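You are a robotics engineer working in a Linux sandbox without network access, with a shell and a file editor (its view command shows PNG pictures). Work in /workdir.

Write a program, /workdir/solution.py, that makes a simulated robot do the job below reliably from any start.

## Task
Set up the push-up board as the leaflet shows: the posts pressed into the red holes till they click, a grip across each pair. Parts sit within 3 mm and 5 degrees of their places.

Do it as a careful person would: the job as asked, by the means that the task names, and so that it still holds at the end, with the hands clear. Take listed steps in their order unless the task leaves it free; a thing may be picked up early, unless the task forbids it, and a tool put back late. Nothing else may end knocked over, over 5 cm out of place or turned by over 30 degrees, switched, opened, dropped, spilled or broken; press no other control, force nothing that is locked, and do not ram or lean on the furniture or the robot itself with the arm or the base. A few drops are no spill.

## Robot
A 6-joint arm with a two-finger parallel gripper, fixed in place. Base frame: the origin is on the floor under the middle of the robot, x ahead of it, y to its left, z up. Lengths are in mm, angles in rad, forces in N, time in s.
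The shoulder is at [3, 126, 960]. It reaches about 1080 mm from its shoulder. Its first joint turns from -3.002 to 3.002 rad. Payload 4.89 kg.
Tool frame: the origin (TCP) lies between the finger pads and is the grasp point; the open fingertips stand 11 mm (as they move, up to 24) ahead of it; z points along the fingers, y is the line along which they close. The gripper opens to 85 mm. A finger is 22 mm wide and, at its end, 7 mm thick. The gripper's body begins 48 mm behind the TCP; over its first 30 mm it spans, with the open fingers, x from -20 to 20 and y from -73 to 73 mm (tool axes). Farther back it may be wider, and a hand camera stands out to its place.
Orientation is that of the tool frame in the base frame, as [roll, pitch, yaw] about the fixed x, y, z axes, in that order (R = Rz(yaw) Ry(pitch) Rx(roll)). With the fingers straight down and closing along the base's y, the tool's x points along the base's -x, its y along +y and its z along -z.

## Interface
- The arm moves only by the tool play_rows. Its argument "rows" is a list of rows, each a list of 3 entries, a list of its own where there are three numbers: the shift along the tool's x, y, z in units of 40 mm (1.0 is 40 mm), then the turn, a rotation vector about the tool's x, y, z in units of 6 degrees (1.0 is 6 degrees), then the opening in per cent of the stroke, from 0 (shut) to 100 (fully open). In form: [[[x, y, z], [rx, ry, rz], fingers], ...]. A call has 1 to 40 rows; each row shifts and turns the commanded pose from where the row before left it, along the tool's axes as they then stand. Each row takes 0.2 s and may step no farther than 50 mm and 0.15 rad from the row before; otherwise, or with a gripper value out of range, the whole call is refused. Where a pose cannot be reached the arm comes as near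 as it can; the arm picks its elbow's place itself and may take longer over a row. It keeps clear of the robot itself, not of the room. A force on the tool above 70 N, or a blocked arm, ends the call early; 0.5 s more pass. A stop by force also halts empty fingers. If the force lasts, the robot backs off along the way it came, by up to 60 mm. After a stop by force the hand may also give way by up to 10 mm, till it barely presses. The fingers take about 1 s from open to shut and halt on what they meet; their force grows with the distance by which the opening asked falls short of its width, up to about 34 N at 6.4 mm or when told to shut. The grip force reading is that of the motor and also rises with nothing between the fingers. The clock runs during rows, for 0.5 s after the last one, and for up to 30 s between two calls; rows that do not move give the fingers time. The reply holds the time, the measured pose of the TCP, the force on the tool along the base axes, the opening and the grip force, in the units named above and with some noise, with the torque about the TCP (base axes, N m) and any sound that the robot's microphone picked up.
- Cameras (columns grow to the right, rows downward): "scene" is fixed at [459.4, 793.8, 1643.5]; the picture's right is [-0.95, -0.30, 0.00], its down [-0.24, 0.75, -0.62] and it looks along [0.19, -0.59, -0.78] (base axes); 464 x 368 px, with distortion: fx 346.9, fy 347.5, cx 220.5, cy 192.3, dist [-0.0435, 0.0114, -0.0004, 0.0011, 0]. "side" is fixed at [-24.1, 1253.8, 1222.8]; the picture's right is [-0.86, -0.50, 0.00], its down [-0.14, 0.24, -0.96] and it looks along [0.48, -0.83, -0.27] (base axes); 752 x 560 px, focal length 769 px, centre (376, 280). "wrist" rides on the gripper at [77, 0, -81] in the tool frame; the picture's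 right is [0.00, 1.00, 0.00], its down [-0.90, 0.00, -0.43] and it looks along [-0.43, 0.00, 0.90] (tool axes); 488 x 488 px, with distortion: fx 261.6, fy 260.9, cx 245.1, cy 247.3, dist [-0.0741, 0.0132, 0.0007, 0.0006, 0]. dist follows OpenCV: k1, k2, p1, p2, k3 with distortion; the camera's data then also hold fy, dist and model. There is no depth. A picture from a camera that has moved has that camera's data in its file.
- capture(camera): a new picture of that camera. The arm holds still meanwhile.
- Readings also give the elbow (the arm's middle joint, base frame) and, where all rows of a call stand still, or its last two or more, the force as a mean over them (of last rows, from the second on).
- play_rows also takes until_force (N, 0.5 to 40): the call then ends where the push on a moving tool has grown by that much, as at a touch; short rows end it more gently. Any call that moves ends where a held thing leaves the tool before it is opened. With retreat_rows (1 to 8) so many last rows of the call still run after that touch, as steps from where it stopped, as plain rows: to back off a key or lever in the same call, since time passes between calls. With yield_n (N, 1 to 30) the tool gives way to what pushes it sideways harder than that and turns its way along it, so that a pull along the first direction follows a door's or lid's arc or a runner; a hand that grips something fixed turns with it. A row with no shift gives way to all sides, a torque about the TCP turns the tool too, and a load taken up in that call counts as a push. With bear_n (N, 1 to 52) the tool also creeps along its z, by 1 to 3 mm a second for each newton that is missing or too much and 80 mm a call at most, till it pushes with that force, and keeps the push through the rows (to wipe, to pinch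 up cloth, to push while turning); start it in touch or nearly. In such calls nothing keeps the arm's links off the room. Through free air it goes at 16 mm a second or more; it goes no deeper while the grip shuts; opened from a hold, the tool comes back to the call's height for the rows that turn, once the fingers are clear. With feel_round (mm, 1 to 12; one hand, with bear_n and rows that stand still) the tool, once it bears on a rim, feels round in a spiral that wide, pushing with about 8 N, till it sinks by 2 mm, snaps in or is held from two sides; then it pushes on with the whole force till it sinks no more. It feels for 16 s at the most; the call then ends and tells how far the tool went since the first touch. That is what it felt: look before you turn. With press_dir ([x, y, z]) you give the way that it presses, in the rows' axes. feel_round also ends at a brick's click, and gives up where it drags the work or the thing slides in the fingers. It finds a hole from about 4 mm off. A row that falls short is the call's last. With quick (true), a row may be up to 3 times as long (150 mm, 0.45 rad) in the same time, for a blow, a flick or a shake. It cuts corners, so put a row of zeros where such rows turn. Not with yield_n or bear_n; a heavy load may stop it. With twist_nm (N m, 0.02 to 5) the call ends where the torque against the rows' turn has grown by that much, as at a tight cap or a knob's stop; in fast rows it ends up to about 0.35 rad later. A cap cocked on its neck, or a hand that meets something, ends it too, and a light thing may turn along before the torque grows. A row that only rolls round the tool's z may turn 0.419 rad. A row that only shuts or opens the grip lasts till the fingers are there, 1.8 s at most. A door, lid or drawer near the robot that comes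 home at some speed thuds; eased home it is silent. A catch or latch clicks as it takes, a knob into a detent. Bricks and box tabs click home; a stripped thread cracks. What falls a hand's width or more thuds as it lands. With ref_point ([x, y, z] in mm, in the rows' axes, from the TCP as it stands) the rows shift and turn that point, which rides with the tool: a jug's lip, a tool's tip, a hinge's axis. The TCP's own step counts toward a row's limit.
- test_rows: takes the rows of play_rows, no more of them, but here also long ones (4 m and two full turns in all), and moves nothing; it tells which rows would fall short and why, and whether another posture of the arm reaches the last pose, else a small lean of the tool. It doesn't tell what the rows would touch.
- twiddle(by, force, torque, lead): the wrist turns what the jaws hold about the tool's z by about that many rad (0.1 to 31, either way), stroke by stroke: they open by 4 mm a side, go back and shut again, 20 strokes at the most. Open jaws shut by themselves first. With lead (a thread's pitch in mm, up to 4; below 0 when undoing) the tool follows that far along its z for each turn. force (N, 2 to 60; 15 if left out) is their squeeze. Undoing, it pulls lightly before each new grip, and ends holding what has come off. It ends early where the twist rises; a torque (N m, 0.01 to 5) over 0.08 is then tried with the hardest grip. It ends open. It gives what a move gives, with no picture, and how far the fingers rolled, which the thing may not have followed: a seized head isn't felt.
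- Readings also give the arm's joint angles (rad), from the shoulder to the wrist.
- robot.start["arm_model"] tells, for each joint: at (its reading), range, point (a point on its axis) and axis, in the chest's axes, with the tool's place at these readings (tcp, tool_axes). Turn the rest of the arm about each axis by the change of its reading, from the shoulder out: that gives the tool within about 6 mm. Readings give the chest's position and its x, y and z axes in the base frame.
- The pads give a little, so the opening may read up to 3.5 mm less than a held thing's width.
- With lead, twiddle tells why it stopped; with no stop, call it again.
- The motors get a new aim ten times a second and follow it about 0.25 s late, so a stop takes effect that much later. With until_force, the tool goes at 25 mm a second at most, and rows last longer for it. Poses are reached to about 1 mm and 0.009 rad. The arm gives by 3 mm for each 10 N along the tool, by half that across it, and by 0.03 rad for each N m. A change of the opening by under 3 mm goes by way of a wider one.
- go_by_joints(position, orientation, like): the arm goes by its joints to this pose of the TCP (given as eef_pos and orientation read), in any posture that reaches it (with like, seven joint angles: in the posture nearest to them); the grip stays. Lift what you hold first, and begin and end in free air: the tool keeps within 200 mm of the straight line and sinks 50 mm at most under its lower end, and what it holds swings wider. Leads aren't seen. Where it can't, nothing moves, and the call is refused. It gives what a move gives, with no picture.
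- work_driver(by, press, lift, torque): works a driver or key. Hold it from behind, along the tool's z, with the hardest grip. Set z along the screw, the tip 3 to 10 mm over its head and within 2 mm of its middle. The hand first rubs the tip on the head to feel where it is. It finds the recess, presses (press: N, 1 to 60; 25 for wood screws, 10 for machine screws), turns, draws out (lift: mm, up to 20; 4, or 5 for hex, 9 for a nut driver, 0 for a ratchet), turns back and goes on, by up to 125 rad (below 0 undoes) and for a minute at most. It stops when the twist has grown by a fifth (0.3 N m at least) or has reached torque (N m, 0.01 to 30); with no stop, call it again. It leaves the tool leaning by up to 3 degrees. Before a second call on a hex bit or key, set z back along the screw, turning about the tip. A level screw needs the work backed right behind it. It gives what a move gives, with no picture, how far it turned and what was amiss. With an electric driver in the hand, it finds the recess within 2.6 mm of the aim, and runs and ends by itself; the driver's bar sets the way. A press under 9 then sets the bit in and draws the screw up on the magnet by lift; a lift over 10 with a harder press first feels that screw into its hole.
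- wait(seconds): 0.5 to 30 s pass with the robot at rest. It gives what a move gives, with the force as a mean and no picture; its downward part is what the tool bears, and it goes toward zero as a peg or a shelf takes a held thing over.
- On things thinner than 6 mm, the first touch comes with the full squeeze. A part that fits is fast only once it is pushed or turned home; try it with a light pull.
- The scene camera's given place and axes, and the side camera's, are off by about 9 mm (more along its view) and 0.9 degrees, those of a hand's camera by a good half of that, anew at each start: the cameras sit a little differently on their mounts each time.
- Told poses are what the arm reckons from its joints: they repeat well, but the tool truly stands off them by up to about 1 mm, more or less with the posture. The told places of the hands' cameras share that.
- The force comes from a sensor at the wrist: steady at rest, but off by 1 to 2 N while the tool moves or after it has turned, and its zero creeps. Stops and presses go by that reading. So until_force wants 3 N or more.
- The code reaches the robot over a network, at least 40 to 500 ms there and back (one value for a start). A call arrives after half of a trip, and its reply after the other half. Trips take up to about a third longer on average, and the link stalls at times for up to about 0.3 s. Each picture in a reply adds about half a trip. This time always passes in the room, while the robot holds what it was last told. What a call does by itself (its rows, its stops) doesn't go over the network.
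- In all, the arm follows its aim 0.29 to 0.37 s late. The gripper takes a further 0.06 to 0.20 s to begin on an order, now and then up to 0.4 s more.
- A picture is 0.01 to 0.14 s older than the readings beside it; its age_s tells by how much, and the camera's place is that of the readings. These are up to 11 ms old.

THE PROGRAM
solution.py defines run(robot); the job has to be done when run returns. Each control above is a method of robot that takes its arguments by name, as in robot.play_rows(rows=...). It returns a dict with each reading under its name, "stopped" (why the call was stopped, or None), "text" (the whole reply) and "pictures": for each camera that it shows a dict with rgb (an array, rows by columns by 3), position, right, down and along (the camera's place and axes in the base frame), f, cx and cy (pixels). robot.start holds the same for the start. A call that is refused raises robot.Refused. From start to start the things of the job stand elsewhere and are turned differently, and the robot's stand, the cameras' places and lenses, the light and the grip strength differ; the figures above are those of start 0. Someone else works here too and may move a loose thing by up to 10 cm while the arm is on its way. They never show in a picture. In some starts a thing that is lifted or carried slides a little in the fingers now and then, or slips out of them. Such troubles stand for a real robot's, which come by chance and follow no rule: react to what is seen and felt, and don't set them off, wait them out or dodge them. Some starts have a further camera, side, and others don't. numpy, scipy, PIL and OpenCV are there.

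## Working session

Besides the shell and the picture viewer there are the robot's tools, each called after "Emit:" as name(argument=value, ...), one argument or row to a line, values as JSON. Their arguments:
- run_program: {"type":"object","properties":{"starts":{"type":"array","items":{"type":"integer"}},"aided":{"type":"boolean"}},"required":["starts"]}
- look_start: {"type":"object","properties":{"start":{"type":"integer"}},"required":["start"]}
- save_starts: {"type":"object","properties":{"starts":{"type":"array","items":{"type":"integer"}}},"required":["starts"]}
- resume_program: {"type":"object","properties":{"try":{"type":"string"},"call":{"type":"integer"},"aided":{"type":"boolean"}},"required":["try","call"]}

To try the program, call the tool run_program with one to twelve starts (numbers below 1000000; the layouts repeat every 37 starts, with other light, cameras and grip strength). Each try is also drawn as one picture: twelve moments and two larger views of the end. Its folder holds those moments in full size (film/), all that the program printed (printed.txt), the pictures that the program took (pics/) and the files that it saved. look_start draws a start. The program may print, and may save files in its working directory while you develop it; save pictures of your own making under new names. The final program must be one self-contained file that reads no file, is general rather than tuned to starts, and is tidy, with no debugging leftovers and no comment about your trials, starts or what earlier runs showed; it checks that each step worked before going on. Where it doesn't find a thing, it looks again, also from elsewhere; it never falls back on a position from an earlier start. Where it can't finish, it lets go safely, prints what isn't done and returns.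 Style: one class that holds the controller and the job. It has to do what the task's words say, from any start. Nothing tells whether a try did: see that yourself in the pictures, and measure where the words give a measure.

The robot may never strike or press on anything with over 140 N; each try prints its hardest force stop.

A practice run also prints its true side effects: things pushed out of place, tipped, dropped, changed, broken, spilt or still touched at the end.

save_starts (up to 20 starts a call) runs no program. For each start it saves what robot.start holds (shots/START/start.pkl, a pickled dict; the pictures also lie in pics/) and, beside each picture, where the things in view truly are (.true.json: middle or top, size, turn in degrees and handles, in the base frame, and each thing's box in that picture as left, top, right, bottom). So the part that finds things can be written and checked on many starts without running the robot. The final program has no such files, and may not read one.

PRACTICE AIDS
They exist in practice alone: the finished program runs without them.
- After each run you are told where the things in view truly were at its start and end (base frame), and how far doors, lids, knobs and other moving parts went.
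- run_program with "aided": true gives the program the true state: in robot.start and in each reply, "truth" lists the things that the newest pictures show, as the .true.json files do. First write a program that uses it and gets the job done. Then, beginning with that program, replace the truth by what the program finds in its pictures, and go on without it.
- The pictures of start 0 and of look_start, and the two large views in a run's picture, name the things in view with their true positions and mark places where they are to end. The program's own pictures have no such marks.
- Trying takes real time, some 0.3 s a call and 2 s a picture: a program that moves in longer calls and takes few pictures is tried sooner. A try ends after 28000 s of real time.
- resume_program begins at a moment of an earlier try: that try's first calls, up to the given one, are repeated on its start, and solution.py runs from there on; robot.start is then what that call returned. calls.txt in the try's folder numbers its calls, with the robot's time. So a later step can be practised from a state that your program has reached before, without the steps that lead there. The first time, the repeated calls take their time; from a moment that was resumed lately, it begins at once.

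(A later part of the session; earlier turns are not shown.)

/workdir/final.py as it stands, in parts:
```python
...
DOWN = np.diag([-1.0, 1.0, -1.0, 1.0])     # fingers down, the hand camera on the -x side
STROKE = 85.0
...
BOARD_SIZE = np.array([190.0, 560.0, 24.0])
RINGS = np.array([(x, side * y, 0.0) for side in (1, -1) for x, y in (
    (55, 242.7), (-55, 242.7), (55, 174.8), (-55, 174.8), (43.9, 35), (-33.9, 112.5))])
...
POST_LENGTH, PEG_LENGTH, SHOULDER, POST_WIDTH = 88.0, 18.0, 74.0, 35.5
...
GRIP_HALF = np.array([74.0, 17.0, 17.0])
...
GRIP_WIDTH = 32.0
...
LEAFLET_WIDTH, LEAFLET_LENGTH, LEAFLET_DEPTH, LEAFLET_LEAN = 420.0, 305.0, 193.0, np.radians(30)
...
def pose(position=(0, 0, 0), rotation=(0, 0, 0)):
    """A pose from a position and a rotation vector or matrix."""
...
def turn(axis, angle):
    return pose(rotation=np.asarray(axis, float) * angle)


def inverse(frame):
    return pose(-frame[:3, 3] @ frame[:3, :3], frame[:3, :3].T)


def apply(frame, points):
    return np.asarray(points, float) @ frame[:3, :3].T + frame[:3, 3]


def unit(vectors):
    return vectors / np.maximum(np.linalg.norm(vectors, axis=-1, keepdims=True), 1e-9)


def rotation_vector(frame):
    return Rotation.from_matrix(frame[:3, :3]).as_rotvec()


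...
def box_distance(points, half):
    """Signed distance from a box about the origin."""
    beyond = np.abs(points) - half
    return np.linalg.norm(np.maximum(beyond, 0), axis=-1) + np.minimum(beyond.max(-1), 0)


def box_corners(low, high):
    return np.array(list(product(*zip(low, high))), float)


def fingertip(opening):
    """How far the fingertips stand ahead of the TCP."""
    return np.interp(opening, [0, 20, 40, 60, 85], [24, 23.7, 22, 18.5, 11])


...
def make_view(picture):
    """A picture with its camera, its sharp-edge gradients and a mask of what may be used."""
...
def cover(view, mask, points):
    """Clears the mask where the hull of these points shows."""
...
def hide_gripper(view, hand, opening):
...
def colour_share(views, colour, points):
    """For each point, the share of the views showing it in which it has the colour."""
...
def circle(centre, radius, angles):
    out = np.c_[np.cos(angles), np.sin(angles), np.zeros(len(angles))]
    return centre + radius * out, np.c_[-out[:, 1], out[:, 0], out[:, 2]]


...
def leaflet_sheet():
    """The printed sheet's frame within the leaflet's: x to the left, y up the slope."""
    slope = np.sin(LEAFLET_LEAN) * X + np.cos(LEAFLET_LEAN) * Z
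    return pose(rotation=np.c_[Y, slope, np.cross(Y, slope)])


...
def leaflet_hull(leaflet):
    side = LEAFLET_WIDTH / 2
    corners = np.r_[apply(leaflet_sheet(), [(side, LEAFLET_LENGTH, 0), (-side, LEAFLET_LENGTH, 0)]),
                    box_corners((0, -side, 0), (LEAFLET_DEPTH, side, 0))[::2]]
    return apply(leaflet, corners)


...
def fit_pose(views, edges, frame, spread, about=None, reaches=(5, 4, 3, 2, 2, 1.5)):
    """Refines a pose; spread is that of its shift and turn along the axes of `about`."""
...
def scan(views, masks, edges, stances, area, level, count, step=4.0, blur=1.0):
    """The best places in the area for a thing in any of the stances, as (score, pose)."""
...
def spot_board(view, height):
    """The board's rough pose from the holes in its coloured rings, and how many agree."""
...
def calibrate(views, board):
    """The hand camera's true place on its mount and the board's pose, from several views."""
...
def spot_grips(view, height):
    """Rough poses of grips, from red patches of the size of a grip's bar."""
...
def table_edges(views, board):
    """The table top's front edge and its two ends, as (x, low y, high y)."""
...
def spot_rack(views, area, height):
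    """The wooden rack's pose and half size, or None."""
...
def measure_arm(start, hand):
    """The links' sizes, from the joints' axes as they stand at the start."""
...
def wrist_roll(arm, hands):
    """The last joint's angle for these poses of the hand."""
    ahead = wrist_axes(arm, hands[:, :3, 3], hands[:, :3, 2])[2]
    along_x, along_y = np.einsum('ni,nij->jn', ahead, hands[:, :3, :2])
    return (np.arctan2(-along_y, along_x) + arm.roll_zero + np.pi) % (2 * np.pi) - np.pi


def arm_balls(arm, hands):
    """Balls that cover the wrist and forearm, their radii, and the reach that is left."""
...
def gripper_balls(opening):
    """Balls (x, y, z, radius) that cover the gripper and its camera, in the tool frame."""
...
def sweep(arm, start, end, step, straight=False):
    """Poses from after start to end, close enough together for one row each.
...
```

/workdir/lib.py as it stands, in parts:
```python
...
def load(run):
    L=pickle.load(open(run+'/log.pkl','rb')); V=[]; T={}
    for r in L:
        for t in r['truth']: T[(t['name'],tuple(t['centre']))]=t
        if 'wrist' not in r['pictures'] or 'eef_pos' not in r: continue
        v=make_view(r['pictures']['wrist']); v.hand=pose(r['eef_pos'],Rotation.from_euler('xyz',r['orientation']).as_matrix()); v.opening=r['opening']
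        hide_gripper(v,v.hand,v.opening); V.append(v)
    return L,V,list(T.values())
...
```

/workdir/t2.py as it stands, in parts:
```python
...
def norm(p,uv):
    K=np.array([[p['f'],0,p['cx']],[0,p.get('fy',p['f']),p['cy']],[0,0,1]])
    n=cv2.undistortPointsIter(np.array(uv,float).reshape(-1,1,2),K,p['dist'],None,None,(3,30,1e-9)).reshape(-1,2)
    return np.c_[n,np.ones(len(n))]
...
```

```bash
cd /workdir; cat > src/e_parts.py <<'E'

# ---------------------------------------------------------------- the parts

def post_outline():
    angles = np.arange(12) * np.pi / 6
    return np.concatenate([circle(height * Z, radius, angles)[0] for height, radius in
                           ((0, 13.5), (21, 20.5), (SHOULDER, 17.5), (POST_LENGTH, 10))])


POST = SimpleNamespace(
    name='post', edges=post_edges, axis=Z, middle=POST_LENGTH / 2 * Z, hold=52 * Z,
    width=POST_WIDTH, outline=post_outline(), half=25 * Z, rounding=19.0,
    balls=np.array([(0, 0, 11, 13), (0, 0, 24, 19), (0, 0, 42, 18), (0, 0, 62, 18), (0, 0, 79, 10)]),
    spins=np.arange(24) * np.pi / 12, depth=PEG_LENGTH,
    colour='grey', patch=box_corners((-7, -7, 34), (7, 7, 66)))
GRIP = SimpleNamespace(
    name='grip', edges=grip_edges, axis=X, middle=np.zeros(3), hold=np.zeros(3),
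    width=GRIP_WIDTH, outline=box_corners(-GRIP_HALF - 1, GRIP_HALF + 1), half=GRIP_HALF, rounding=0.0,
    balls=np.array([(x, 0, 0, 21) for x in np.linspace(-60, 60, 7)]),
    spins=np.array([0, np.pi]), depth=POST_LENGTH - SHOULDER,
    colour='red', patch=box_corners((-15, -5, -5), (15, 5, 5)))


def leaflet_steps():
    """The leaflet's steps in order, each with its part's place in the board's frame."""
    steps = []
    for name, (far, near) in (('left', RINGS[0:2]), ('right', RINGS[6:8])):
        posts = [SimpleNamespace(name=f'{row} {name} post', kind=POST, seat=pose(ring - PEG_LENGTH * Z),
                                 needs=[], done=False, tries=0)
                 for row, ring in (('far', far), ('near', near))]
        top = (far + near) / 2 + (SHOULDER - PEG_LENGTH + GRIP_HALF[2]) * Z
        steps += posts + [SimpleNamespace(name=f'{name} grip', kind=GRIP, seat=pose(top),
                                          needs=posts, done=False, tries=0)]
    return steps


def middle_of(kind, frame):
    return apply(frame, kind.middle)


def stands(kind, frame):
    return abs(frame[2, :3] @ kind.axis) > 0.75


def lying_post(angle, support_height):
    """A post at rest on its flange and shoulder, its middle over the origin."""
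    return (pose((support_height + 17.5) * Z, angle * Z) @ turn(Y, np.radians(93.4))
            @ pose(-POST.middle))


def grasps(kind, frame):
    """Poses of the hand that hold the part, and how far each leans from the vertical."""
    axis, spot = frame[:3, :3] @ kind.axis, apply(frame, kind.hold)
    hands, leans = [], []
    if stands(kind, frame):
        top = pose(spot) @ pose(rotation=frame[:3, :3], position=8 * axis)
        for spin, lean in product(kind.spins, np.radians([0, 12, -12, 22, -22, 30, -30, 37, 44])):
            hands.append(top @ turn(Z, spin) @ turn(Y, -lean) @ DOWN)
            leans.append(abs(lean))
    else:
        across = unit(np.cross(Z, axis))
        bed = pose(spot, np.c_[axis, across, np.cross(axis, across)])
        for spin, lean in product((0, np.pi), np.radians(np.arange(-60, 61, 7.5))):
            back = fingertip(kind.width) + (11 * abs(np.sin(lean)) - 12) / np.cos(lean)
            hands.append(bed @ turn(Z, spin) @ turn(Y, -lean) @ DOWN @ pose(-back * Z))
            leans.append(abs(lean))
    return np.array(hands), np.array(leans)


def masked(view, outlines):
    """The view without what these sets of points hide."""
    copy = SimpleNamespace(**vars(view))
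    copy.free = view.free.copy()
    for outline in outlines:
        cover(copy, copy.free, outline)
    return copy


def likeness(views, kind, frame):
    """How well the views show this part at this pose: its edges' support, if its colour is right."""
    shares = colour_share(views, kind.colour, apply(frame, kind.patch))
    if shares.count() == 0 or shares.mean() < 0.7:
        return 0.0
    return support(views, kind.edges, frame)[0]


def refit(views, kind, frame, free=False):
    """Refines a part's pose; unless free, it stays at about its height and slope."""
    about = pose(middle_of(kind, frame))
    tilt = 0.2 if free else 0.01
    spread = [5, 5, 6 if free else 1.5, tilt, tilt, 0.0 if kind is POST and stands(kind, frame) else 0.15]
    return fit_pose(views, kind.edges, frame, spread, about, reaches=(7, 5, 4, 3, 2, 2, 1.5))

E
cat > src/f_job.py <<'E'

# ---------------------------------------------------------------- the job

NOMINAL_BOARD_HEIGHT = 764.0    # a first guess; the height is then measured
# Where the hand goes to look round: place in the board's frame, yaw and lean.
FRONT_VIEWS = [((-60, -330, 305), 0, 0), ((-70, -60, 235), 0.5, -0.45),
               ((-110, 140, 235), -0.3, 0.2), ((-40, 340, 285), 0, 0)]
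CORNER_VIEWS = [((170, 380, 210), -0.5, 0.1), ((-60, 300, 215), -1.57, -0.3)]
OTHER_VIEWS = [((-130, 330, 190), 0.6, -0.3), ((90, 420, 170), -1.2, 0), ((40, 60, 190), 0, -0.1),
               ((-130, -150, 190), -0.6, -0.3), ((140, -400, 190), 0.6, 0), ((-80, -420, 190), 0, -0.3)]
APPROACH_OPENING = 56.0
LIKE_ENOUGH = 0.33
MAX_TRIES = 6


class BoardAssembler:
    """Controls the arm and does the job. A step that goes wrong raises RuntimeError."""

    def __init__(self, robot):
        self.robot = robot
        self.reading = robot.start
        self.aim = self.measured()
        self.opening = STROKE
        self.heard = ''
        self.arm = measure_arm(robot.start, self.aim)
        self.mount = inverse(self.aim) @ make_view(robot.start['pictures']['wrist']).told
        self.correction = None
        self.board = self.leaflet = self.rack = self.table_limits = None
        self.loose = []
        self.held = None
        self.steps = leaflet_steps()

    # ------------------------------------------------------------ moving

    def measured(self):
        return pose(self.reading['eef_pos'],
                    Rotation.from_euler('xyz', self.reading['orientation']).as_matrix())

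    def play(self, hands, pressing=False, **options):
        """Runs the hand through these poses. Tells whether it went all the way."""
        for first in range(0, len(hands), 40):
            rows = []
            for hand in hands[first:first + 40]:
                step, self.aim = inverse(self.aim) @ hand, hand
                rows.append([(step[:3, 3] / 40).tolist(), (np.degrees(rotation_vector(step)) / 6).tolist(),
                             float(100 * self.opening / STROKE)])
            self.reading = self.robot.play_rows(rows=rows, **options)
            text = self.reading['text']
            self.heard += ' '.join(line for line in text.splitlines() if line.startswith('heard'))
            halted = bool(self.reading['stopped']) or 'out of reach' in text
            if halted or not pressing:
                self.aim = self.measured()
            if halted:
                return False
        return True

    def follow(self, hands, **options):
        if not self.play(hands, **options):
            raise RuntimeError(self.reading['stopped'] or 'the arm fell short')

    def line(self, *corners, step=30.0):
        """Poses along straight lines from where the hand is."""
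        ends = [self.aim, *corners]
        return np.concatenate([sweep(self.arm, start, end, step, straight=True)
                               for start, end in zip(ends, ends[1:])])

    def set_fingers(self, opening):
        self.opening = opening
        self.play([self.aim] * 2)

    def holds(self, kind):
        return abs(self.reading['opening'] - kind.width) < 6 and self.reading['finger_force'] > 10

    # ------------------------------------------------------------ planning

    @property
    def table_height(self):
        return self.board[2, 3] - BOARD_SIZE[2]

    def placed(self):
        return [SimpleNamespace(kind=step.kind, frame=self.board @ step.seat)
                for step in self.steps if step.done]

    def obstacles(self, skip=None):
        """Rounded boxes: pose, half size, rounding, and what a mm of room from each is worth."""
        boxes = [(pose((self.table_height - 500) * Z), (3000, 3000, 500), 0, 4),
                 (self.board @ pose(-BOARD_SIZE[2] / 2 * Z), BOARD_SIZE / 2, 0, 3)]
        if self.table_limits is not None:
            boxes.append((pose((self.table_limits[1] - 500) * Y), (3000, 500, 3000), 10, 1))
        if self.leaflet is not None:
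            half = np.array([LEAFLET_WIDTH / 2, LEAFLET_LENGTH / 2, 60])
            boxes.append((self.leaflet @ leaflet_sheet() @ pose(half * [0, 1, 1]), half, 5, 1))
            boxes.append((self.leaflet @ pose(LEAFLET_DEPTH / 2 * X), (LEAFLET_DEPTH / 2, half[0], 3), 3, 1))
        if self.rack is not None:
            boxes.append((self.rack[0] @ pose(-10 * Z), (*self.rack[1], 11), 0, 2))
        return boxes + [(part.frame @ pose(part.kind.middle), part.kind.half, part.kind.rounding, 1)
                        for part in self.loose + self.placed() if part is not skip]

    def room(self, hands, opening, load=None, skip=None):
        """How far arm, hand and load stay from everything at each pose; below 0 is no good."""
        hands = np.reshape(hands, (-1, 4, 4))
        balls = gripper_balls(opening)
        if load is not None:
            balls = np.r_[balls, np.c_[apply(load.frame, load.kind.balls[:, :3]), load.kind.balls[:, 3]]]
        links, radii, spare = arm_balls(self.arm, hands)
        centres = np.concatenate(
            [hands[:, None, :3, 3] + balls[:, :3] @ hands[:, :3, :3].transpose(0, 2, 1), links], 1)
        radii = np.r_[balls[:, 3], radii]
        least = np.full(len(hands), np.inf)
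        for frame, half, rounding, worth in self.obstacles(skip):
            gaps = box_distance(apply(inverse(frame), centres), half) - rounding - radii
            least = np.minimum(least, worth * gaps.min(1))
        reached = (spare > 6) & (np.abs(wrist_roll(self.arm, hands)) < self.arm.roll_limit)
        return np.where(reached, least, -100.0)

    def awkwardness(self, stages, openings, skip=None):
        """A cost for each way of passing through the stages; infinite where one doesn't fit."""
        room = np.min([self.room(hands, opening, skip=skip) for hands, opening in zip(stages, openings)], 0)
        spare = np.min([arm_balls(self.arm, hands)[2] for hands in stages], 0)
        cost = (1.5 * np.maximum(20 - room, 0) + 0.5 * np.maximum(35 - spare, 0)
                + 3 * np.abs(wrist_roll(self.arm, stages[0])))
        return np.where(room > 2, cost, np.inf)

    def over_table(self, points):
        """How far inside the table's edges these points lie."""
        front, low, high = self.table_limits
        return np.min([points[..., 0] - front, points[..., 1] - low, high - points[..., 1]], 0)

    def routes(self, target):
        """Ways to the target as lists of corners, the low and short ones first."""
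        start = self.aim
        inward = [unit((self.arm.base - hand[:3, 3]) * [1, 1, 0]) for hand in (start, target)]
        top = max(start[2, 3], target[2, 3])
        options = []
        for rise, pull, detour in product((0, 30, 65, 110, 170, 240), (0, 0.8), (0, 70, 150, -70, -150)):
            ends = [pose((top + rise - hand[2, 3]) * (Z + pull * way)) @ hand
                    for hand, way in zip((start, target), inward)]
            if detour:
                between = sweep(self.arm, *ends, 20)
                aside = unit(np.cross(Z, (ends[1] - ends[0])[:3, 3]))
                ends.insert(1, pose(detour * aside) @ between[(len(between) - 1) // 2])
            options.append((rise + 10 * pull + 0.3 * abs(detour), ends + [target]))
        if abs(start[2, 3] - target[2, 3]) > 1:
            options.append((-1, [target]))
        return [corners for _, corners in sorted(options, key=lambda option: option[0])]

    def travel(self, target):
        """Goes to the target by a way with room on all sides, and with a load, over the table."""
        def room(hands):
            width = self.held.kind.width if self.held else self.opening
            least = self.room(hands, width, self.held)
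            if self.held:
                return np.minimum(least, self.over_table(np.reshape(hands, (-1, 4, 4))[:, :3, 3]) - 10)
            return least

        def legs(corners, step):
            ends = [self.aim, *corners]
            return [sweep(self.arm, start, end, step) for start, end in zip(ends, ends[1:])
                    if np.abs(end - start).max() > 1e-6 or end is target]

        best, least = None, -np.inf
        ends = np.array([self.aim, target])
        at_ends = room(ends)
        for corners in self.routes(target):
            hands = np.concatenate(legs(corners, 15))
            away = np.linalg.norm(hands[:, None, :3, 3] - ends[:, :3, 3], axis=2)
            wanted = np.minimum((at_ends - 2 + 0.15 * away).min(1), 22 if self.held else 35)
            spare = room(hands) - wanted
            if spare.min() > least and (spare + np.maximum(wanted, 0) * 0.6).min() > -1:
                best, least = corners, spare.min()
            if least >= 0:
                break
        if best is None:
            raise RuntimeError('no free way for the arm')
        self.follow(np.concatenate([np.r_[leg, leg[-1:]] for leg in legs(best, 40)])[:-1])

    def lead_in(self, hands, part):
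        """The poses from which the open hand comes to these grasps: aloft, and just before."""
        before = hands @ pose(-40 * Z)
        balls = gripper_balls(APPROACH_OPENING)
        lowest = (before[:, 2, 3:] + before[:, 2, :3] @ balls[:, :3].T - balls[:, 3]).min(1)
        clear = max(self.table_height + 102, apply(part.frame, part.kind.outline)[:, 2].max() + 12)
        aloft = before.copy()
        aloft[:, 2, 3] += np.maximum(clear - lowest, 0)
        return aloft, before

    def pick_costs(self, part, hands):
        aloft, before = self.lead_in(hands, part)
        stages = [hands, hands, (hands + before) / 2, before, aloft, pose(45 * Z) @ hands]
        wide, shut = APPROACH_OPENING, part.kind.width
        return self.awkwardness(stages, [wide, shut, wide, wide, wide, shut], skip=part)

    def best_placing(self, kind, in_hand, seat, skip=None):
        """The cost and the spin about the seat's axis with which the hand best puts a part there."""
        hands = np.array([seat @ turn(Z, spin) @ inverse(in_hand) for spin in kind.spins])
        stages = [hands, pose(45 * Z) @ hands, hands @ pose(-40 * Z)]
        costs = self.awkwardness(stages, [APPROACH_OPENING, kind.width, APPROACH_OPENING], skip)
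        return costs.min() + 30 * np.arccos(np.clip(-hands[0, 2, 2], -1, 1)), kind.spins[costs.argmin()]

    def best_grasp(self, part, seat=None, skip=None):
        """The cost and pose of the best grasp, from which the part can go to the seat if given."""
        hands, leans = grasps(part.kind, part.frame)
        costs = self.pick_costs(part, hands) + 30 * leans
        best = (np.inf, None)
        for index in np.argsort(costs):
            if costs[index] >= best[0]:
                break
            cost = costs[index]
            if seat is not None:
                cost += self.best_placing(part.kind, inverse(hands[index]) @ part.frame, seat, part)[0]
            if cost < best[0]:
                best = (cost, hands[index])
        return best

    # ------------------------------------------------------------ looking

    def look(self):
        view = make_view(self.robot.capture(camera='wrist')['pictures']['wrist'])
        view.hand = view.told @ inverse(self.mount)
        if self.correction is not None:
            view.pose = view.told @ self.correction
        hide_gripper(view, view.hand, self.reading['opening'])
        return view

    def look_from(self, vantages):
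        """Pictures from places over the board, drawn in toward the robot where need be."""
        views = []
        for place, yaw, lean in vantages:
            hand = self.board @ pose(place, yaw * Z) @ turn(Y, -lean) @ DOWN
            inward = unit((self.arm.base - hand[:3, 3]) * [1, 1, 0])
            for shift in range(0, 300, 25):
                nearer = pose(shift * inward) @ hand
                if self.room(nearer, self.opening)[0] > 30 and arm_balls(self.arm, nearer[None])[2][0] > 20:
                    self.travel(nearer)
                    views.append(self.look())
                    break
        return views

    def find_board(self):
        sightings = [spot_board(make_view(picture), NOMINAL_BOARD_HEIGHT)
                     for picture in self.robot.start['pictures'].values()]
        for place in ((480, 200, 1150), (430, -150, 1150), (330, 480, 1150), (600, 150, 1200), None):
            self.board, count = max(sightings, key=lambda sighting: sighting[1])
            if count >= (7 if place else 1):
                return
            if place:
                self.follow(self.line(pose((place[2] - self.aim[2, 3]) * Z) @ self.aim, pose(place) @ DOWN))
                sightings.append(spot_board(self.look(), NOMINAL_BOARD_HEIGHT))
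        raise RuntimeError('the board is not to be seen')

    def map_room(self, views):
        """Finds the board, the table's edges, the leaflet and the rack."""
        board, count = max((spot_board(view, self.board[2, 3]) for view in views),
                           key=lambda sighting: sighting[1])
        if not count:
            raise RuntimeError('the board is not to be seen')
        if any(step.done for step in self.steps):
            self.board = fit_pose(views, board_edges, board, [5, 5, 0, 0, 0, 0.02])
        else:
            self.correction, self.board = calibrate(views, board)
            for view in views:
                view.pose = view.told @ self.correction
        self.table_limits = front, low, high = table_edges(views, self.board)
        self.rack = spot_rack(views, (front + 10, front + 600, low + 30, high - 10), self.table_height + 16)
        stances = [pose(self.table_height * Z, angle * Z) for angle in np.arange(-0.24, 0.25, 0.03)]
        area = (self.board[0, 3] + 60, front + 520, low + 300, high - 100)
        rough = scan(views, [view.free for view in views], leaflet_edges, stances, area,
                     self.table_height + 60, 1, blur=1.5)[0][1]
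        self.leaflet = fit_pose(views, leaflet_edges, rough, [8, 8, 0, 0, 0, 0.03])

    def note_part(self, views, kind, rough):
        """Adds a part to the loose ones, if it truly is there and isn't known yet."""
        frame = refit(views, kind, rough)
        if kind is POST and stands(kind, frame):
            frame = refit(views, kind, frame)
        alike = likeness(views, kind, frame)
        if 0.15 < alike < 0.5:
            askew = refit(views, kind, frame, free=True)
            if likeness(views, kind, askew) > alike + 0.12:
                frame, alike = askew, likeness(views, kind, askew)
        middle = middle_of(kind, frame)
        known = any(np.linalg.norm(middle_of(part.kind, part.frame) - middle) < 30
                    for part in self.loose + self.placed())
        if alike > LIKE_ENOUGH and not known and self.over_table(middle) > -5:
            self.loose.append(SimpleNamespace(kind=kind, frame=frame, alike=alike))

    def missing(self, kind):
        return (sum(step.kind is kind and not step.done for step in self.steps)
                - sum(part.kind is kind for part in self.loose))

    def find_parts(self, views):
        self.loose = []
        views = [masked(view, [leaflet_hull(self.leaflet)]) for view in views]
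        table, top = self.table_height, self.board[2, 3]
        for height, view in product((table, top), views):
            for rough in spot_grips(view, height + GRIP_HALF[2]) if self.missing(GRIP) > 0 else []:
                self.note_part(views, GRIP, rough)
        front, low, high = self.table_limits
        corners = apply(self.board, box_corners(-BOARD_SIZE / 2, BOARD_SIZE / 2))
        whole = (front, front + 620, low, high)
        on_board = np.c_[corners.min(0), corners.max(0)][:2].ravel()
        angles = np.arange(24) * np.pi / 12
        for area, stances in ((whole, [pose((table + 2) * Z)]), (on_board, [pose(top * Z)]),
                              (whole, [lying_post(angle, table) for angle in angles]),
                              (on_board, [lying_post(angle, top) for angle in angles])):
            if self.missing(POST) > 0:
                level = middle_of(POST, stances[0])[2]
                for _, rough in scan(views, [view.free for view in views], post_edges, stances, area,
                                     level, 14, step=3.0 if len(stances) == 1 else 4.0, blur=1.2):
                    self.note_part(views, POST, rough)

    def survey(self):
        """Looks over the whole table, and again from elsewhere if parts are missing."""
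        self.set_fingers(STROKE)
        views = self.look_from(FRONT_VIEWS)
        if self.leaflet is None:
            self.map_room(views)
        views += self.look_from(CORNER_VIEWS)
        self.map_room(views)
        self.find_parts(views)
        if self.missing(POST) > 0 or self.missing(GRIP) > 0:
            self.find_parts(self.look_from(OTHER_VIEWS) + views)

    def check_part(self, part):
        """Looks at a part from where the hand is, and updates its pose."""
        view = self.look()
        frame = refit([view], part.kind, part.frame)
        if likeness([view], part.kind, frame) < LIKE_ENOUGH:
            raise RuntimeError(f'the {part.kind.name} is no longer where it was')
        part.frame = frame

    def check_board(self, view):
        """Updates the board's pose from the rings that a close view shows."""
        parts = self.placed() + self.loose
        outlines = [apply(part.frame, part.kind.outline) for part in parts]
        if self.held:
            outlines.append(apply(view.hand @ self.held.frame, self.held.kind.outline))
        view = masked(view, outlines)
        about = pose((*view.hand[:2, 3], self.board[2, 3]))
        board = fit_pose([view], board_edges, self.board, [4, 4, 0.7, 0, 0, 0.01], about,
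                         reaches=(8, 6, 4, 3, 2, 1.5))
        share, count = support([view], board_edges, board)
        if share < 0.4 and count > 15:
            raise RuntimeError('the board is no longer where it was')
        return board

    def check_held(self, view):
        """Updates how the held part sits between the fingers."""
        kind, expected = self.held.kind, view.hand @ self.held.frame
        best = (0.0, None)
        for lean, slide in product((0, 0.2, -0.2), (0, 7, -7, 14, -14)):
            rough = view.hand @ turn(Y, lean) @ self.held.frame @ pose(slide * kind.axis)
            frame = fit_pose([view], kind.edges, rough, [4, 0.7, 4, 0.015, 0.1, 0.015], view.hand,
                             reaches=(9, 7, 5, 3, 2, 2, 1.5))
            best = max(best, (support([view], kind.edges, frame)[0], frame), key=lambda fit: fit[0])
            if best[0] > 0.5:
                break
        if best[0] < 0.25:
            raise RuntimeError(f'the {kind.name} is not seen in the fingers')
        self.held.frame = inverse(view.hand) @ best[1]

    # ------------------------------------------------------------ handling

    def pick(self, part, hand):
        grasp = inverse(part.frame) @ hand
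        self.opening = APPROACH_OPENING
        self.travel(self.lead_in(hand[None], part)[0][0])
        self.check_part(part)
        hand = part.frame @ grasp
        if not np.isfinite(self.pick_costs(part, hand[None])[0]):
            raise RuntimeError(f'no room to take the {part.kind.name}')
        self.follow(self.line(self.lead_in(hand[None], part)[1][0], hand, step=8), until_force=8)
        self.check_part(part)
        self.set_fingers(0)
        if not self.holds(part.kind):
            raise RuntimeError(f'the fingers did not close on the {part.kind.name}')
        self.loose = [other for other in self.loose if other is not part]
        in_hand = inverse(self.aim) @ part.frame
        in_hand[1, 3] -= apply(in_hand, part.kind.hold)[1]
        self.held = SimpleNamespace(kind=part.kind, frame=in_hand)
        self.follow(self.line(pose(45 * Z) @ self.aim, step=12))

    def let_go(self):
        """Opens the fingers and draws the hand back."""
        part = SimpleNamespace(kind=self.held.kind, frame=self.measured() @ self.held.frame)
        self.held = None
        self.set_fingers(APPROACH_OPENING)
        aloft, before = self.lead_in(self.aim[None], part)
        self.follow(self.line(before[0], aloft[0], step=15))
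        return part

    def line_up(self, step):
        """Brings the held part just over its seat. Gives the hand's pose with the part home."""
        kind, board = step.kind, self.board
        for _ in range(4):
            seat = board @ step.seat
            if kind is POST:
                axis = self.held.frame[:3, 2]
                self.held.frame[:3, :3] = np.c_[unit(np.cross(Y, axis)), np.cross(axis, unit(np.cross(Y, axis))), axis]
            home = self.home_pose(kind, seat)
            over = pose((kind.depth + 22) * Z) @ home
            if np.abs(over - self.aim)[:3, 3].max() > 30 or np.abs(over - self.aim)[:3, :3].max() > 0.3:
                self.travel(over)
            else:
                self.follow(self.line(over, step=10))
            view = self.look()
            self.check_held(view)
            board = self.check_board(view)
            home = self.home_pose(kind, board @ step.seat, view.hand)
            change = inverse(view.hand) @ pose((kind.depth + 22) * Z) @ home
            if np.linalg.norm(change[:3, 3]) < 4 and np.linalg.norm(rotation_vector(change)) < 0.04:
                self.aim = view.hand
                return home
        raise RuntimeError(f'the {kind.name} does not stay put in the fingers')

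    def home_pose(self, kind, seat, near=None):
        """The hand's pose with the held part on its seat: the handiest, or the nearest to `near`."""
        if near is None:
            cost, spin = self.best_placing(kind, self.held.frame, seat)
            if not np.isfinite(cost):
                raise RuntimeError(f'the {kind.name} cannot be put in as it is held')
        else:
            now = inverse(seat) @ near @ self.held.frame
            spin = np.arctan2(now[1, 0] - now[0, 1], now[0, 0] + now[1, 1])
            spin = spin if kind is POST else np.pi * np.round(spin / np.pi)
        return seat @ turn(Z, spin) @ inverse(self.held.frame)

    def press_home(self, step):
        kind = step.kind
        home = self.line_up(step)
        self.follow(self.line(pose((kind.depth + 5) * Z) @ home, step=10))
        self.heard = ''
        for force in (12, 25):
            self.play(self.line(pose(-0.6 * force * Z) @ home, step=4), pressing=True, until_force=force)
            short = self.measured()[2, 3] - home[2, 3]
            if 'snap' in self.heard or short > 0.6 * kind.depth:
                break
        if short > 3:
            self.play(self.line(pose((kind.depth + 10) * Z) @ home, step=8))
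            raise RuntimeError(f'the {kind.name} stopped {short:.0f} mm short of its seat')
        self.play(self.line(pose(0.5 * Z) @ self.measured(), step=5))
        self.let_go()
        step.done = True

    def do_step(self, step):
        if self.held is None:
            seat = self.board @ step.seat
            plans = [(*self.best_grasp(part, seat), part) for part in self.loose if part.kind is step.kind]
            if not plans:
                raise RuntimeError(f'no loose {step.kind.name} is to be seen')
            cost, hand, part = min(plans, key=lambda plan: plan[0])
            if hand is None:
                raise RuntimeError(f'no {step.kind.name} can be taken')
            self.pick(part, hand)
        self.press_home(step)

    def recover(self):
        if self.held is not None and self.holds(self.held.kind):
            return
        self.held = None
        self.set_fingers(APPROACH_OPENING)
        self.play(self.line(pose(60 * Z) @ self.aim))
        self.survey()

    def run(self):
        self.find_board()
        self.survey()
        for step in self.steps:
            while not step.done and step.tries < 3 and all(need.done for need in step.needs):
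                step.tries += 1
                try:
                    self.do_step(step)
                except RuntimeError as trouble:
                    print(f'{step.name}: {trouble}')
                    self.recover()
        self.look_from(FRONT_VIEWS[2:3])
        undone = [step.name for step in self.steps if not step.done]
        print('not done: ' + ', '.join(undone) if undone else 'the board is set up')


def run(robot):
    BoardAssembler(robot).run()
E
cat > src/z_dev.py <<'E'

# ---- dev only
import time as _t, traceback as _tb, pickle as _pk
np.set_printoptions(suppress=True, linewidth=220, precision=2)
_log=open('dev.txt','w'); _rec=[]
def _say(*a): print(*a,file=_log,flush=True)
_STD=('time','eef_pos','orientation','ft_force','moment','opening','finger_force','joint angles','elbow','chest position','chest axes',"joints allow a turn about the tool's z of",'mean force')
def _pp(T): return f"{T[:3,3].round(1)} rv{np.degrees(rotation_vector(T)).round(1)}"
class _Proxy:
    def __init__(s,r): s.r=r; s.start=r.start; s.Refused=r.Refused; s.n=0; s.truth={}; s.np=0
    def __getattr__(s,name):
        def f(**k):
            r=getattr(s.r,name)(**k); s.n+=1
            if name=='capture':
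                now={(t['name'][-4:],)+tuple(int(x) for x in t['centre'])+(int(t['tilt']),):t for t in r.get('truth',[]) if 'tilt' in t}
                new=[k for k in now if k not in s.truth]; s.truth.update(now)
                _say(f'  #{s.n} capture',new or '')
            else:
                ex=[x[:170] for x in r['text'].split('\n') if x.split(':')[0] not in _STD]
                _say(f"  #{s.n} t{r['time']} n{len(k.get('rows',[]))} {({a:b for a,b in k.items() if a!='rows'}) or ''} {r['eef_pos']} F{r['ft_force']} w{r['opening']} g{r['finger_force']}",*ex)
            return r
        return f
def _wrap(name,after=None):
    f=getattr(BoardAssembler,name)
    def g(self,*a,**k):
        t=_t.process_time()
        try: r=f(self,*a,**k)
        except RuntimeError as e: _say(f'!! {name}: {e}'); raise
        if after: _say(f'{name} [{_t.process_time()-t:.1f}s]',after(self,r,*a))
        return r
    setattr(BoardAssembler,name,g)
def _part(p): return f"{p.kind.name} {middle_of(p.kind,p.frame).round(1)} ax{(p.frame[:3,:3]@p.kind.axis).round(2)} {getattr(p,'alike',0):.2f}"
_last={}
_sup=support
def support(*a):
    r=_sup(*a); _last[a[1].__name__]=r; return r
_wrap('map_room',lambda s,r,*a:f"board {_pp(s.board)} leaflet {apply(s.leaflet,[96.5,0,0]).round()} lim {np.array(s.table_limits).round()} corr {s.correction[:3,3].round(1)}")
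_wrap('find_parts',lambda s,r,*a:' | '.join(_part(p) for p in s.loose))
_wrap('check_part',lambda s,r,p:f"{_part(p)} {np.array(_last[p.kind.edges.__name__])}")
_wrap('check_board',lambda s,r,v:f"d{(apply(r,apply(inverse(s.board),v.hand[:3,3]))-v.hand[:3,3]).round(1)} {np.array(_last['board_edges'])}")
_wrap('check_held',lambda s,r,v:f"{_part(s.held)} {np.array(_last[s.held.kind.edges.__name__])}")
_wrap('pick',lambda s,r,p,h:f"held {_part(s.held)} pointing {h[:3,2].round(2)}")
_wrap('line_up',lambda s,r,st:f"home {r[:3,3].round(1)}")
_wrap('do_step',lambda s,r,st:f"=== {st.name} done {st.done}")
_look=BoardAssembler.look
def _l(self):
    v=_look(self)
    _rec.append(dict(n=self.robot.n,opening=self.reading['opening'],hand=v.hand,pose=v.pose,board=self.board,held=self.held and (self.held.kind.name,self.held.frame.copy()),loose=[(p.kind.name,p.frame) for p in self.loose],done=[x.done for x in self.steps],leaflet=self.leaflet,rack=self.rack,limits=self.table_limits))
    return v
BoardAssembler.look=_l
def run(robot):
    try: BoardAssembler(_Proxy(robot)).run()
    except Exception: _say(_tb.format_exc()); print(_tb.format_exc()[-600:])
    _pk.dump(_rec,open('rec.pkl','wb')); _say('cpu',_t.process_time())
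E
cat > build.sh <<'E'
#!/bin/bash
cd /workdir; cat src/[a-f]_*.py > final.py
if [ "$1" = final ]; then cp final.py solution.py; else cat final.py src/z_dev.py > solution.py; fi
python3 -m py_compile solution.py && wc -l solution.py
E
chmod +x build.sh; ./build.sh
sed -i "s/for f in ('a_head','b_geo','c_vision')/for f in ('a_head','b_geo','c_vision','d_arm','e_parts','f_job')/" lib.py
cat > t11.py <<'E'
from lib import *
s=pickle.load(open('shots/0/start.pkl','rb'))
A=BoardAssembler(SimpleNamespace(start=s)); print(A.arm, arm_balls(A.arm,A.aim[None])[0][0,[12,20]])
print(leaflet_sheet())
L,V,T=load('runs/006_start8')
for r,v in zip(L,V):
    if 'joints' in r: print(r['joints'][6], wrist_roll(A.arm,v.hand[None]), r['joints'][3], arm_balls(A.arm,v.hand[None])[2])
# all layouts: can each part be planned?
for i in range(37):
    T={}
    for f in glob.glob(f'shots/{i}/pics/*.true.json'):
        for t in json.load(open(f))['things']: T[(t['name'],str(t.get('centre')))]=t
    T=list(T.values()); bd=[t for t in T if t['name']=='push-up board']; lf=[t for t in T if t['name']=='leaflet']
    if not bd: continue
    bx,by=bd[0]['centre'][:2]; A.board=pose((bx,by,764)); A.table_limits=(bx-195,by-640,by+400); A.rack=(pose((bx-10,by+338,756)),np.array([131,25]))
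    A.leaflet=pose((*lf[0]['centre'][:2],740),np.radians(lf[0]['yaw']+90)*Z)@pose(-96.5*X) if lf else None
    A.loose=[]
    for t in T:
        if t['name']=='handle post': A.loose.append(SimpleNamespace(kind=POST,frame=pose(np.array(t['centre'])-44*Z) if not t['tilt'] else pose((*t['centre'][:2],0))@lying_post(np.radians({712:14,797:-24,728:24}[t['centre'][0]]),740)))
        if t['name']=='handle grip': A.loose.append(SimpleNamespace(kind=GRIP,frame=pose(t['centre'],np.radians(t['yaw'])*Z)))
    o=''; t0=time.time()
    for p in A.loose:
        c,h=A.best_grasp(p,A.board@A.steps[0 if p.kind is POST else 2].seat)
        o+=f" {p.kind.name[0]}:{c:.0f}"+(f"/{np.degrees(np.arccos(-h[2,2].clip(-1,1))):.0f}°" if h is not None else '')
    print(i,o,round(time.time()-t0,1))
E
python3 t11.py
```

```text
1247 solution.py
namespace(base=array([ 59.8,   0.1, 960. ]), upper=np.float64(424.9774690824541), fore=np.float64(391.98962295965504), fore_offset=np.float64(6.975240000000037), offset=np.float64(133.99076000000002), wrist=np.float64(99.97461999999999), hand=np.float64(242.04246902701692), roll_limit=np.float64(2.93433), roll_zero=np.float64(3.142035640413527)) [[  99.55374386   25.74618745 1382.39367434]
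 [ 432.06841643  176.22076175 1239.39976005]]
[[ 0.         0.5        0.8660254  0.       ]
 [ 1.         0.         0.         0.       ]
 [ 0.         0.8660254 -0.5        0.       ]
 [ 0.         0.         0.         1.       ]]
0.15 [0.15070966] 1.656 [264.14632195]
-0.59 [-0.58923909] 1.663 [265.46813097]
-0.443 [-0.44218567] 1.548 [232.45117288]
0.661 [0.662746] 1.899 [340.64851884]
0.562 [0.56127579] 1.11 [122.11871603]
1.831 [1.82950237] 0.049 [-0.11018101]
1.747 [1.74713125] 1.656 [264.20459578]
0  g:12/8° g:12/8° p:2/0° p:0/0° p:1/0° p:2/0° 0.4
1  g:4/0° g:3/0° p:0/0° p:0/0° p:47/37° p:4/0° 0.5
3  g:3/0° g:6/0° p:0/0° p:1/0° p:0/0° p:0/0° 0.5
4  g:4/0° g:2/0° p:0/0° p:0/0° p:0/0° p:0/0° 0.4
5  g:4/0° g:2/0° p:3/0° p:15/12° p:0/0° p:0/0° 0.5
6  g:2/0° g:4/0° p:0/0° p:0/0° p:0/0° p:0/0° 0.4
7  g:2/0° g:5/0° p:1/0° p:0/0° p:32/22° p:0/0° 0.5
8  g:8/0° g:3/0° p:1/0° p:53/12° p:3/0° p:2/0° 0.5
11  g:4/0° g:4/0° p:1/0° p:0/0° p:57/11° p:inf 0.4
15  g:1/0° g:5/0° p:1/0° p:1/0° p:1/0° p:1/0° 0.4
16  g:5/0° g:2/0° p:35/22° p:1/0° p:0/0° p:0/0° 0.5
19  g:6/0° g:23/0° p:1/0° p:22/12° p:0/0° p:35/30° 0.6
21  g:6/0° g:14/0° p:0/0° p:0/0° p:0/0° p:0/0° 0.4
22  g:3/0° g:3/0° p:0/0° p:0/0° p:3/0° p:2/0° 0.5
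26  g:2/0° g:7/0° p:0/0° p:inf p:1/0° p:6/0° 0.4
27  g:1/0° g:7/0° p:1/0° p:0/0° p:4/0° p:2/0° 0.5
28  g:2/0° g:5/0° p:0/0° p:14/0° p:0/0° p:16/12° 0.6
29  g:4/0° g:4/0° p:0/0° p:0/0° p:0/0° p:13/12° 0.5
30  g:2/0° g:5/0° p:1/0° p:1/0° p:1/0° p:32/30° 0.5
31  g:4/0° g:5/0° p:2/0° p:0/0° p:2/0° p:26/22° 0.5
32  g:11/0° g:3/0° p:1/0° p:0/0° p:0/0° p:0/0° 0.4
33  g:3/0° g:4/0° p:0/0° p:40/12° p:1/0° p:0/0° 0.5
34  g:6/0° g:4/0° p:0/0° p:1/0° p:0/0° p:0/0° 0.4
36  g:4/0° g:1/0° p:0/0° p:0/0° p:0/0° p:8/0° 0.5
```

```bash
cd /workdir && ls && wc -l src/* && cat build.sh && cat src/a_head.py src/b_geo.py
```

```text
__pycache__
base.py
build.sh
c11.npy
crop.py
dump.py
ex.py
final.py
lib.py
pics
runs
sheet.py
shots
solution.py
src
start0
t1.py
t10.py
t11.py
t2.py
t3.py
t4.py
t5.py
t6.py
t7.py
t8.py
t9.py
v
   40 src/a_head.py
   50 src/b_geo.py
  435 src/c_vision.py
   93 src/d_arm.py
   93 src/e_parts.py
  482 src/f_job.py
   54 src/z_dev.py
 1247 total
#!/bin/bash
cd /workdir; cat src/[a-f]_*.py > final.py
if [ "$1" = final ]; then cp final.py solution.py; else cat final.py src/z_dev.py > solution.py; fi
python3 -m py_compile solution.py && wc -l solution.py
"""Sets up the push-up board: two posts in each pair of red holes, a grip across each pair.

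Things are found by matching their edges in the wrist camera's pictures. Poses are 4 x 4
matrices in the base frame; lengths are in mm, angles in rad.
"""
from itertools import product
from types import SimpleNamespace

import cv2
import numpy as np
from scipy.ndimage import binary_closing, label, maximum_filter
from scipy.optimize import least_squares
from scipy.spatial.transform import Rotation

X, Y, Z = np.eye(3)
DOWN = np.diag([-1.0, 1.0, -1.0, 1.0])     # fingers down, the hand camera on the -x side
STROKE = 85.0

# Board: origin in the middle of its top, y along it, x toward the leaflet.
BOARD_SIZE = np.array([190.0, 560.0, 24.0])
RINGS = np.array([(x, side * y, 0.0) for side in (1, -1) for x, y in (
    (55, 242.7), (-55, 242.7), (55, 174.8), (-55, 174.8), (43.9, 35), (-33.9, 112.5))])
RING_COLOURS = ['red', 'red', 'blue', 'blue', 'yellow', 'yellow'] * 2
RING_RADIUS, HOLE_RADIUS = 24.6, 13.0

# Post: origin at the end of its peg, z toward its spigot; the profile is (z, radius).
POST_PROFILE = np.array([(0, 10.5), (2, 12.3), (18, 12.3), (18.01, 19), (24, 19), (30, 16),
                         (74, 16), (74.01, 8.5), (85.7, 8.5), (88, 6.6)])
POST_LENGTH, PEG_LENGTH, SHOULDER, POST_WIDTH = 88.0, 18.0, 74.0, 35.5

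# Grip: origin in its middle, x along it, the sockets facing -z.
GRIP_HALF = np.array([74.0, 17.0, 17.0])
GRIP_BOXES = np.array([     # middle, half size and rounding of the socket block, its cap, the bar
    (55, 0, -8.5, 18.5, 16.7, 8.5, 1), (55, 0, 8.5, 18.8, 16.8, 8.5, 4.3),
    (0, 0, -1, 36.5, 16.2, 16, 9)])
GRIP_WIDTH = 32.0

# Leaflet: origin in the middle of its front bottom edge, x toward its back.
LEAFLET_WIDTH, LEAFLET_LENGTH, LEAFLET_DEPTH, LEAFLET_LEAN = 420.0, 305.0, 193.0, np.radians(30)


# ---------------------------------------------------------------- geometry

def pose(position=(0, 0, 0), rotation=(0, 0, 0)):
    """A pose from a position and a rotation vector or matrix."""
    result = np.eye(4)
    rotation = np.asarray(rotation, float)
    result[:3, :3] = rotation if rotation.ndim == 2 else cv2.Rodrigues(rotation)[0]
    result[:3, 3] = position
    return result


def turn(axis, angle):
    return pose(rotation=np.asarray(axis, float) * angle)


def inverse(frame):
    return pose(-frame[:3, 3] @ frame[:3, :3], frame[:3, :3].T)


def apply(frame, points):
    return np.asarray(points, float) @ frame[:3, :3].T + frame[:3, 3]


def unit(vectors):
    return vectors / np.maximum(np.linalg.norm(vectors, axis=-1, keepdims=True), 1e-9)


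def rotation_vector(frame):
    return Rotation.from_matrix(frame[:3, :3]).as_rotvec()


def heading(vector):
    return np.arctan2(vector[1], vector[0])


def box_distance(points, half):
    """Signed distance from a box about the origin."""
    beyond = np.abs(points) - half
    return np.linalg.norm(np.maximum(beyond, 0), axis=-1) + np.minimum(beyond.max(-1), 0)


def box_corners(low, high):
    return np.array(list(product(*zip(low, high))), float)


def fingertip(opening):
    """How far the fingertips stand ahead of the TCP."""
    return np.interp(opening, [0, 20, 40, 60, 85], [24, 23.7, 22, 18.5, 11])
```

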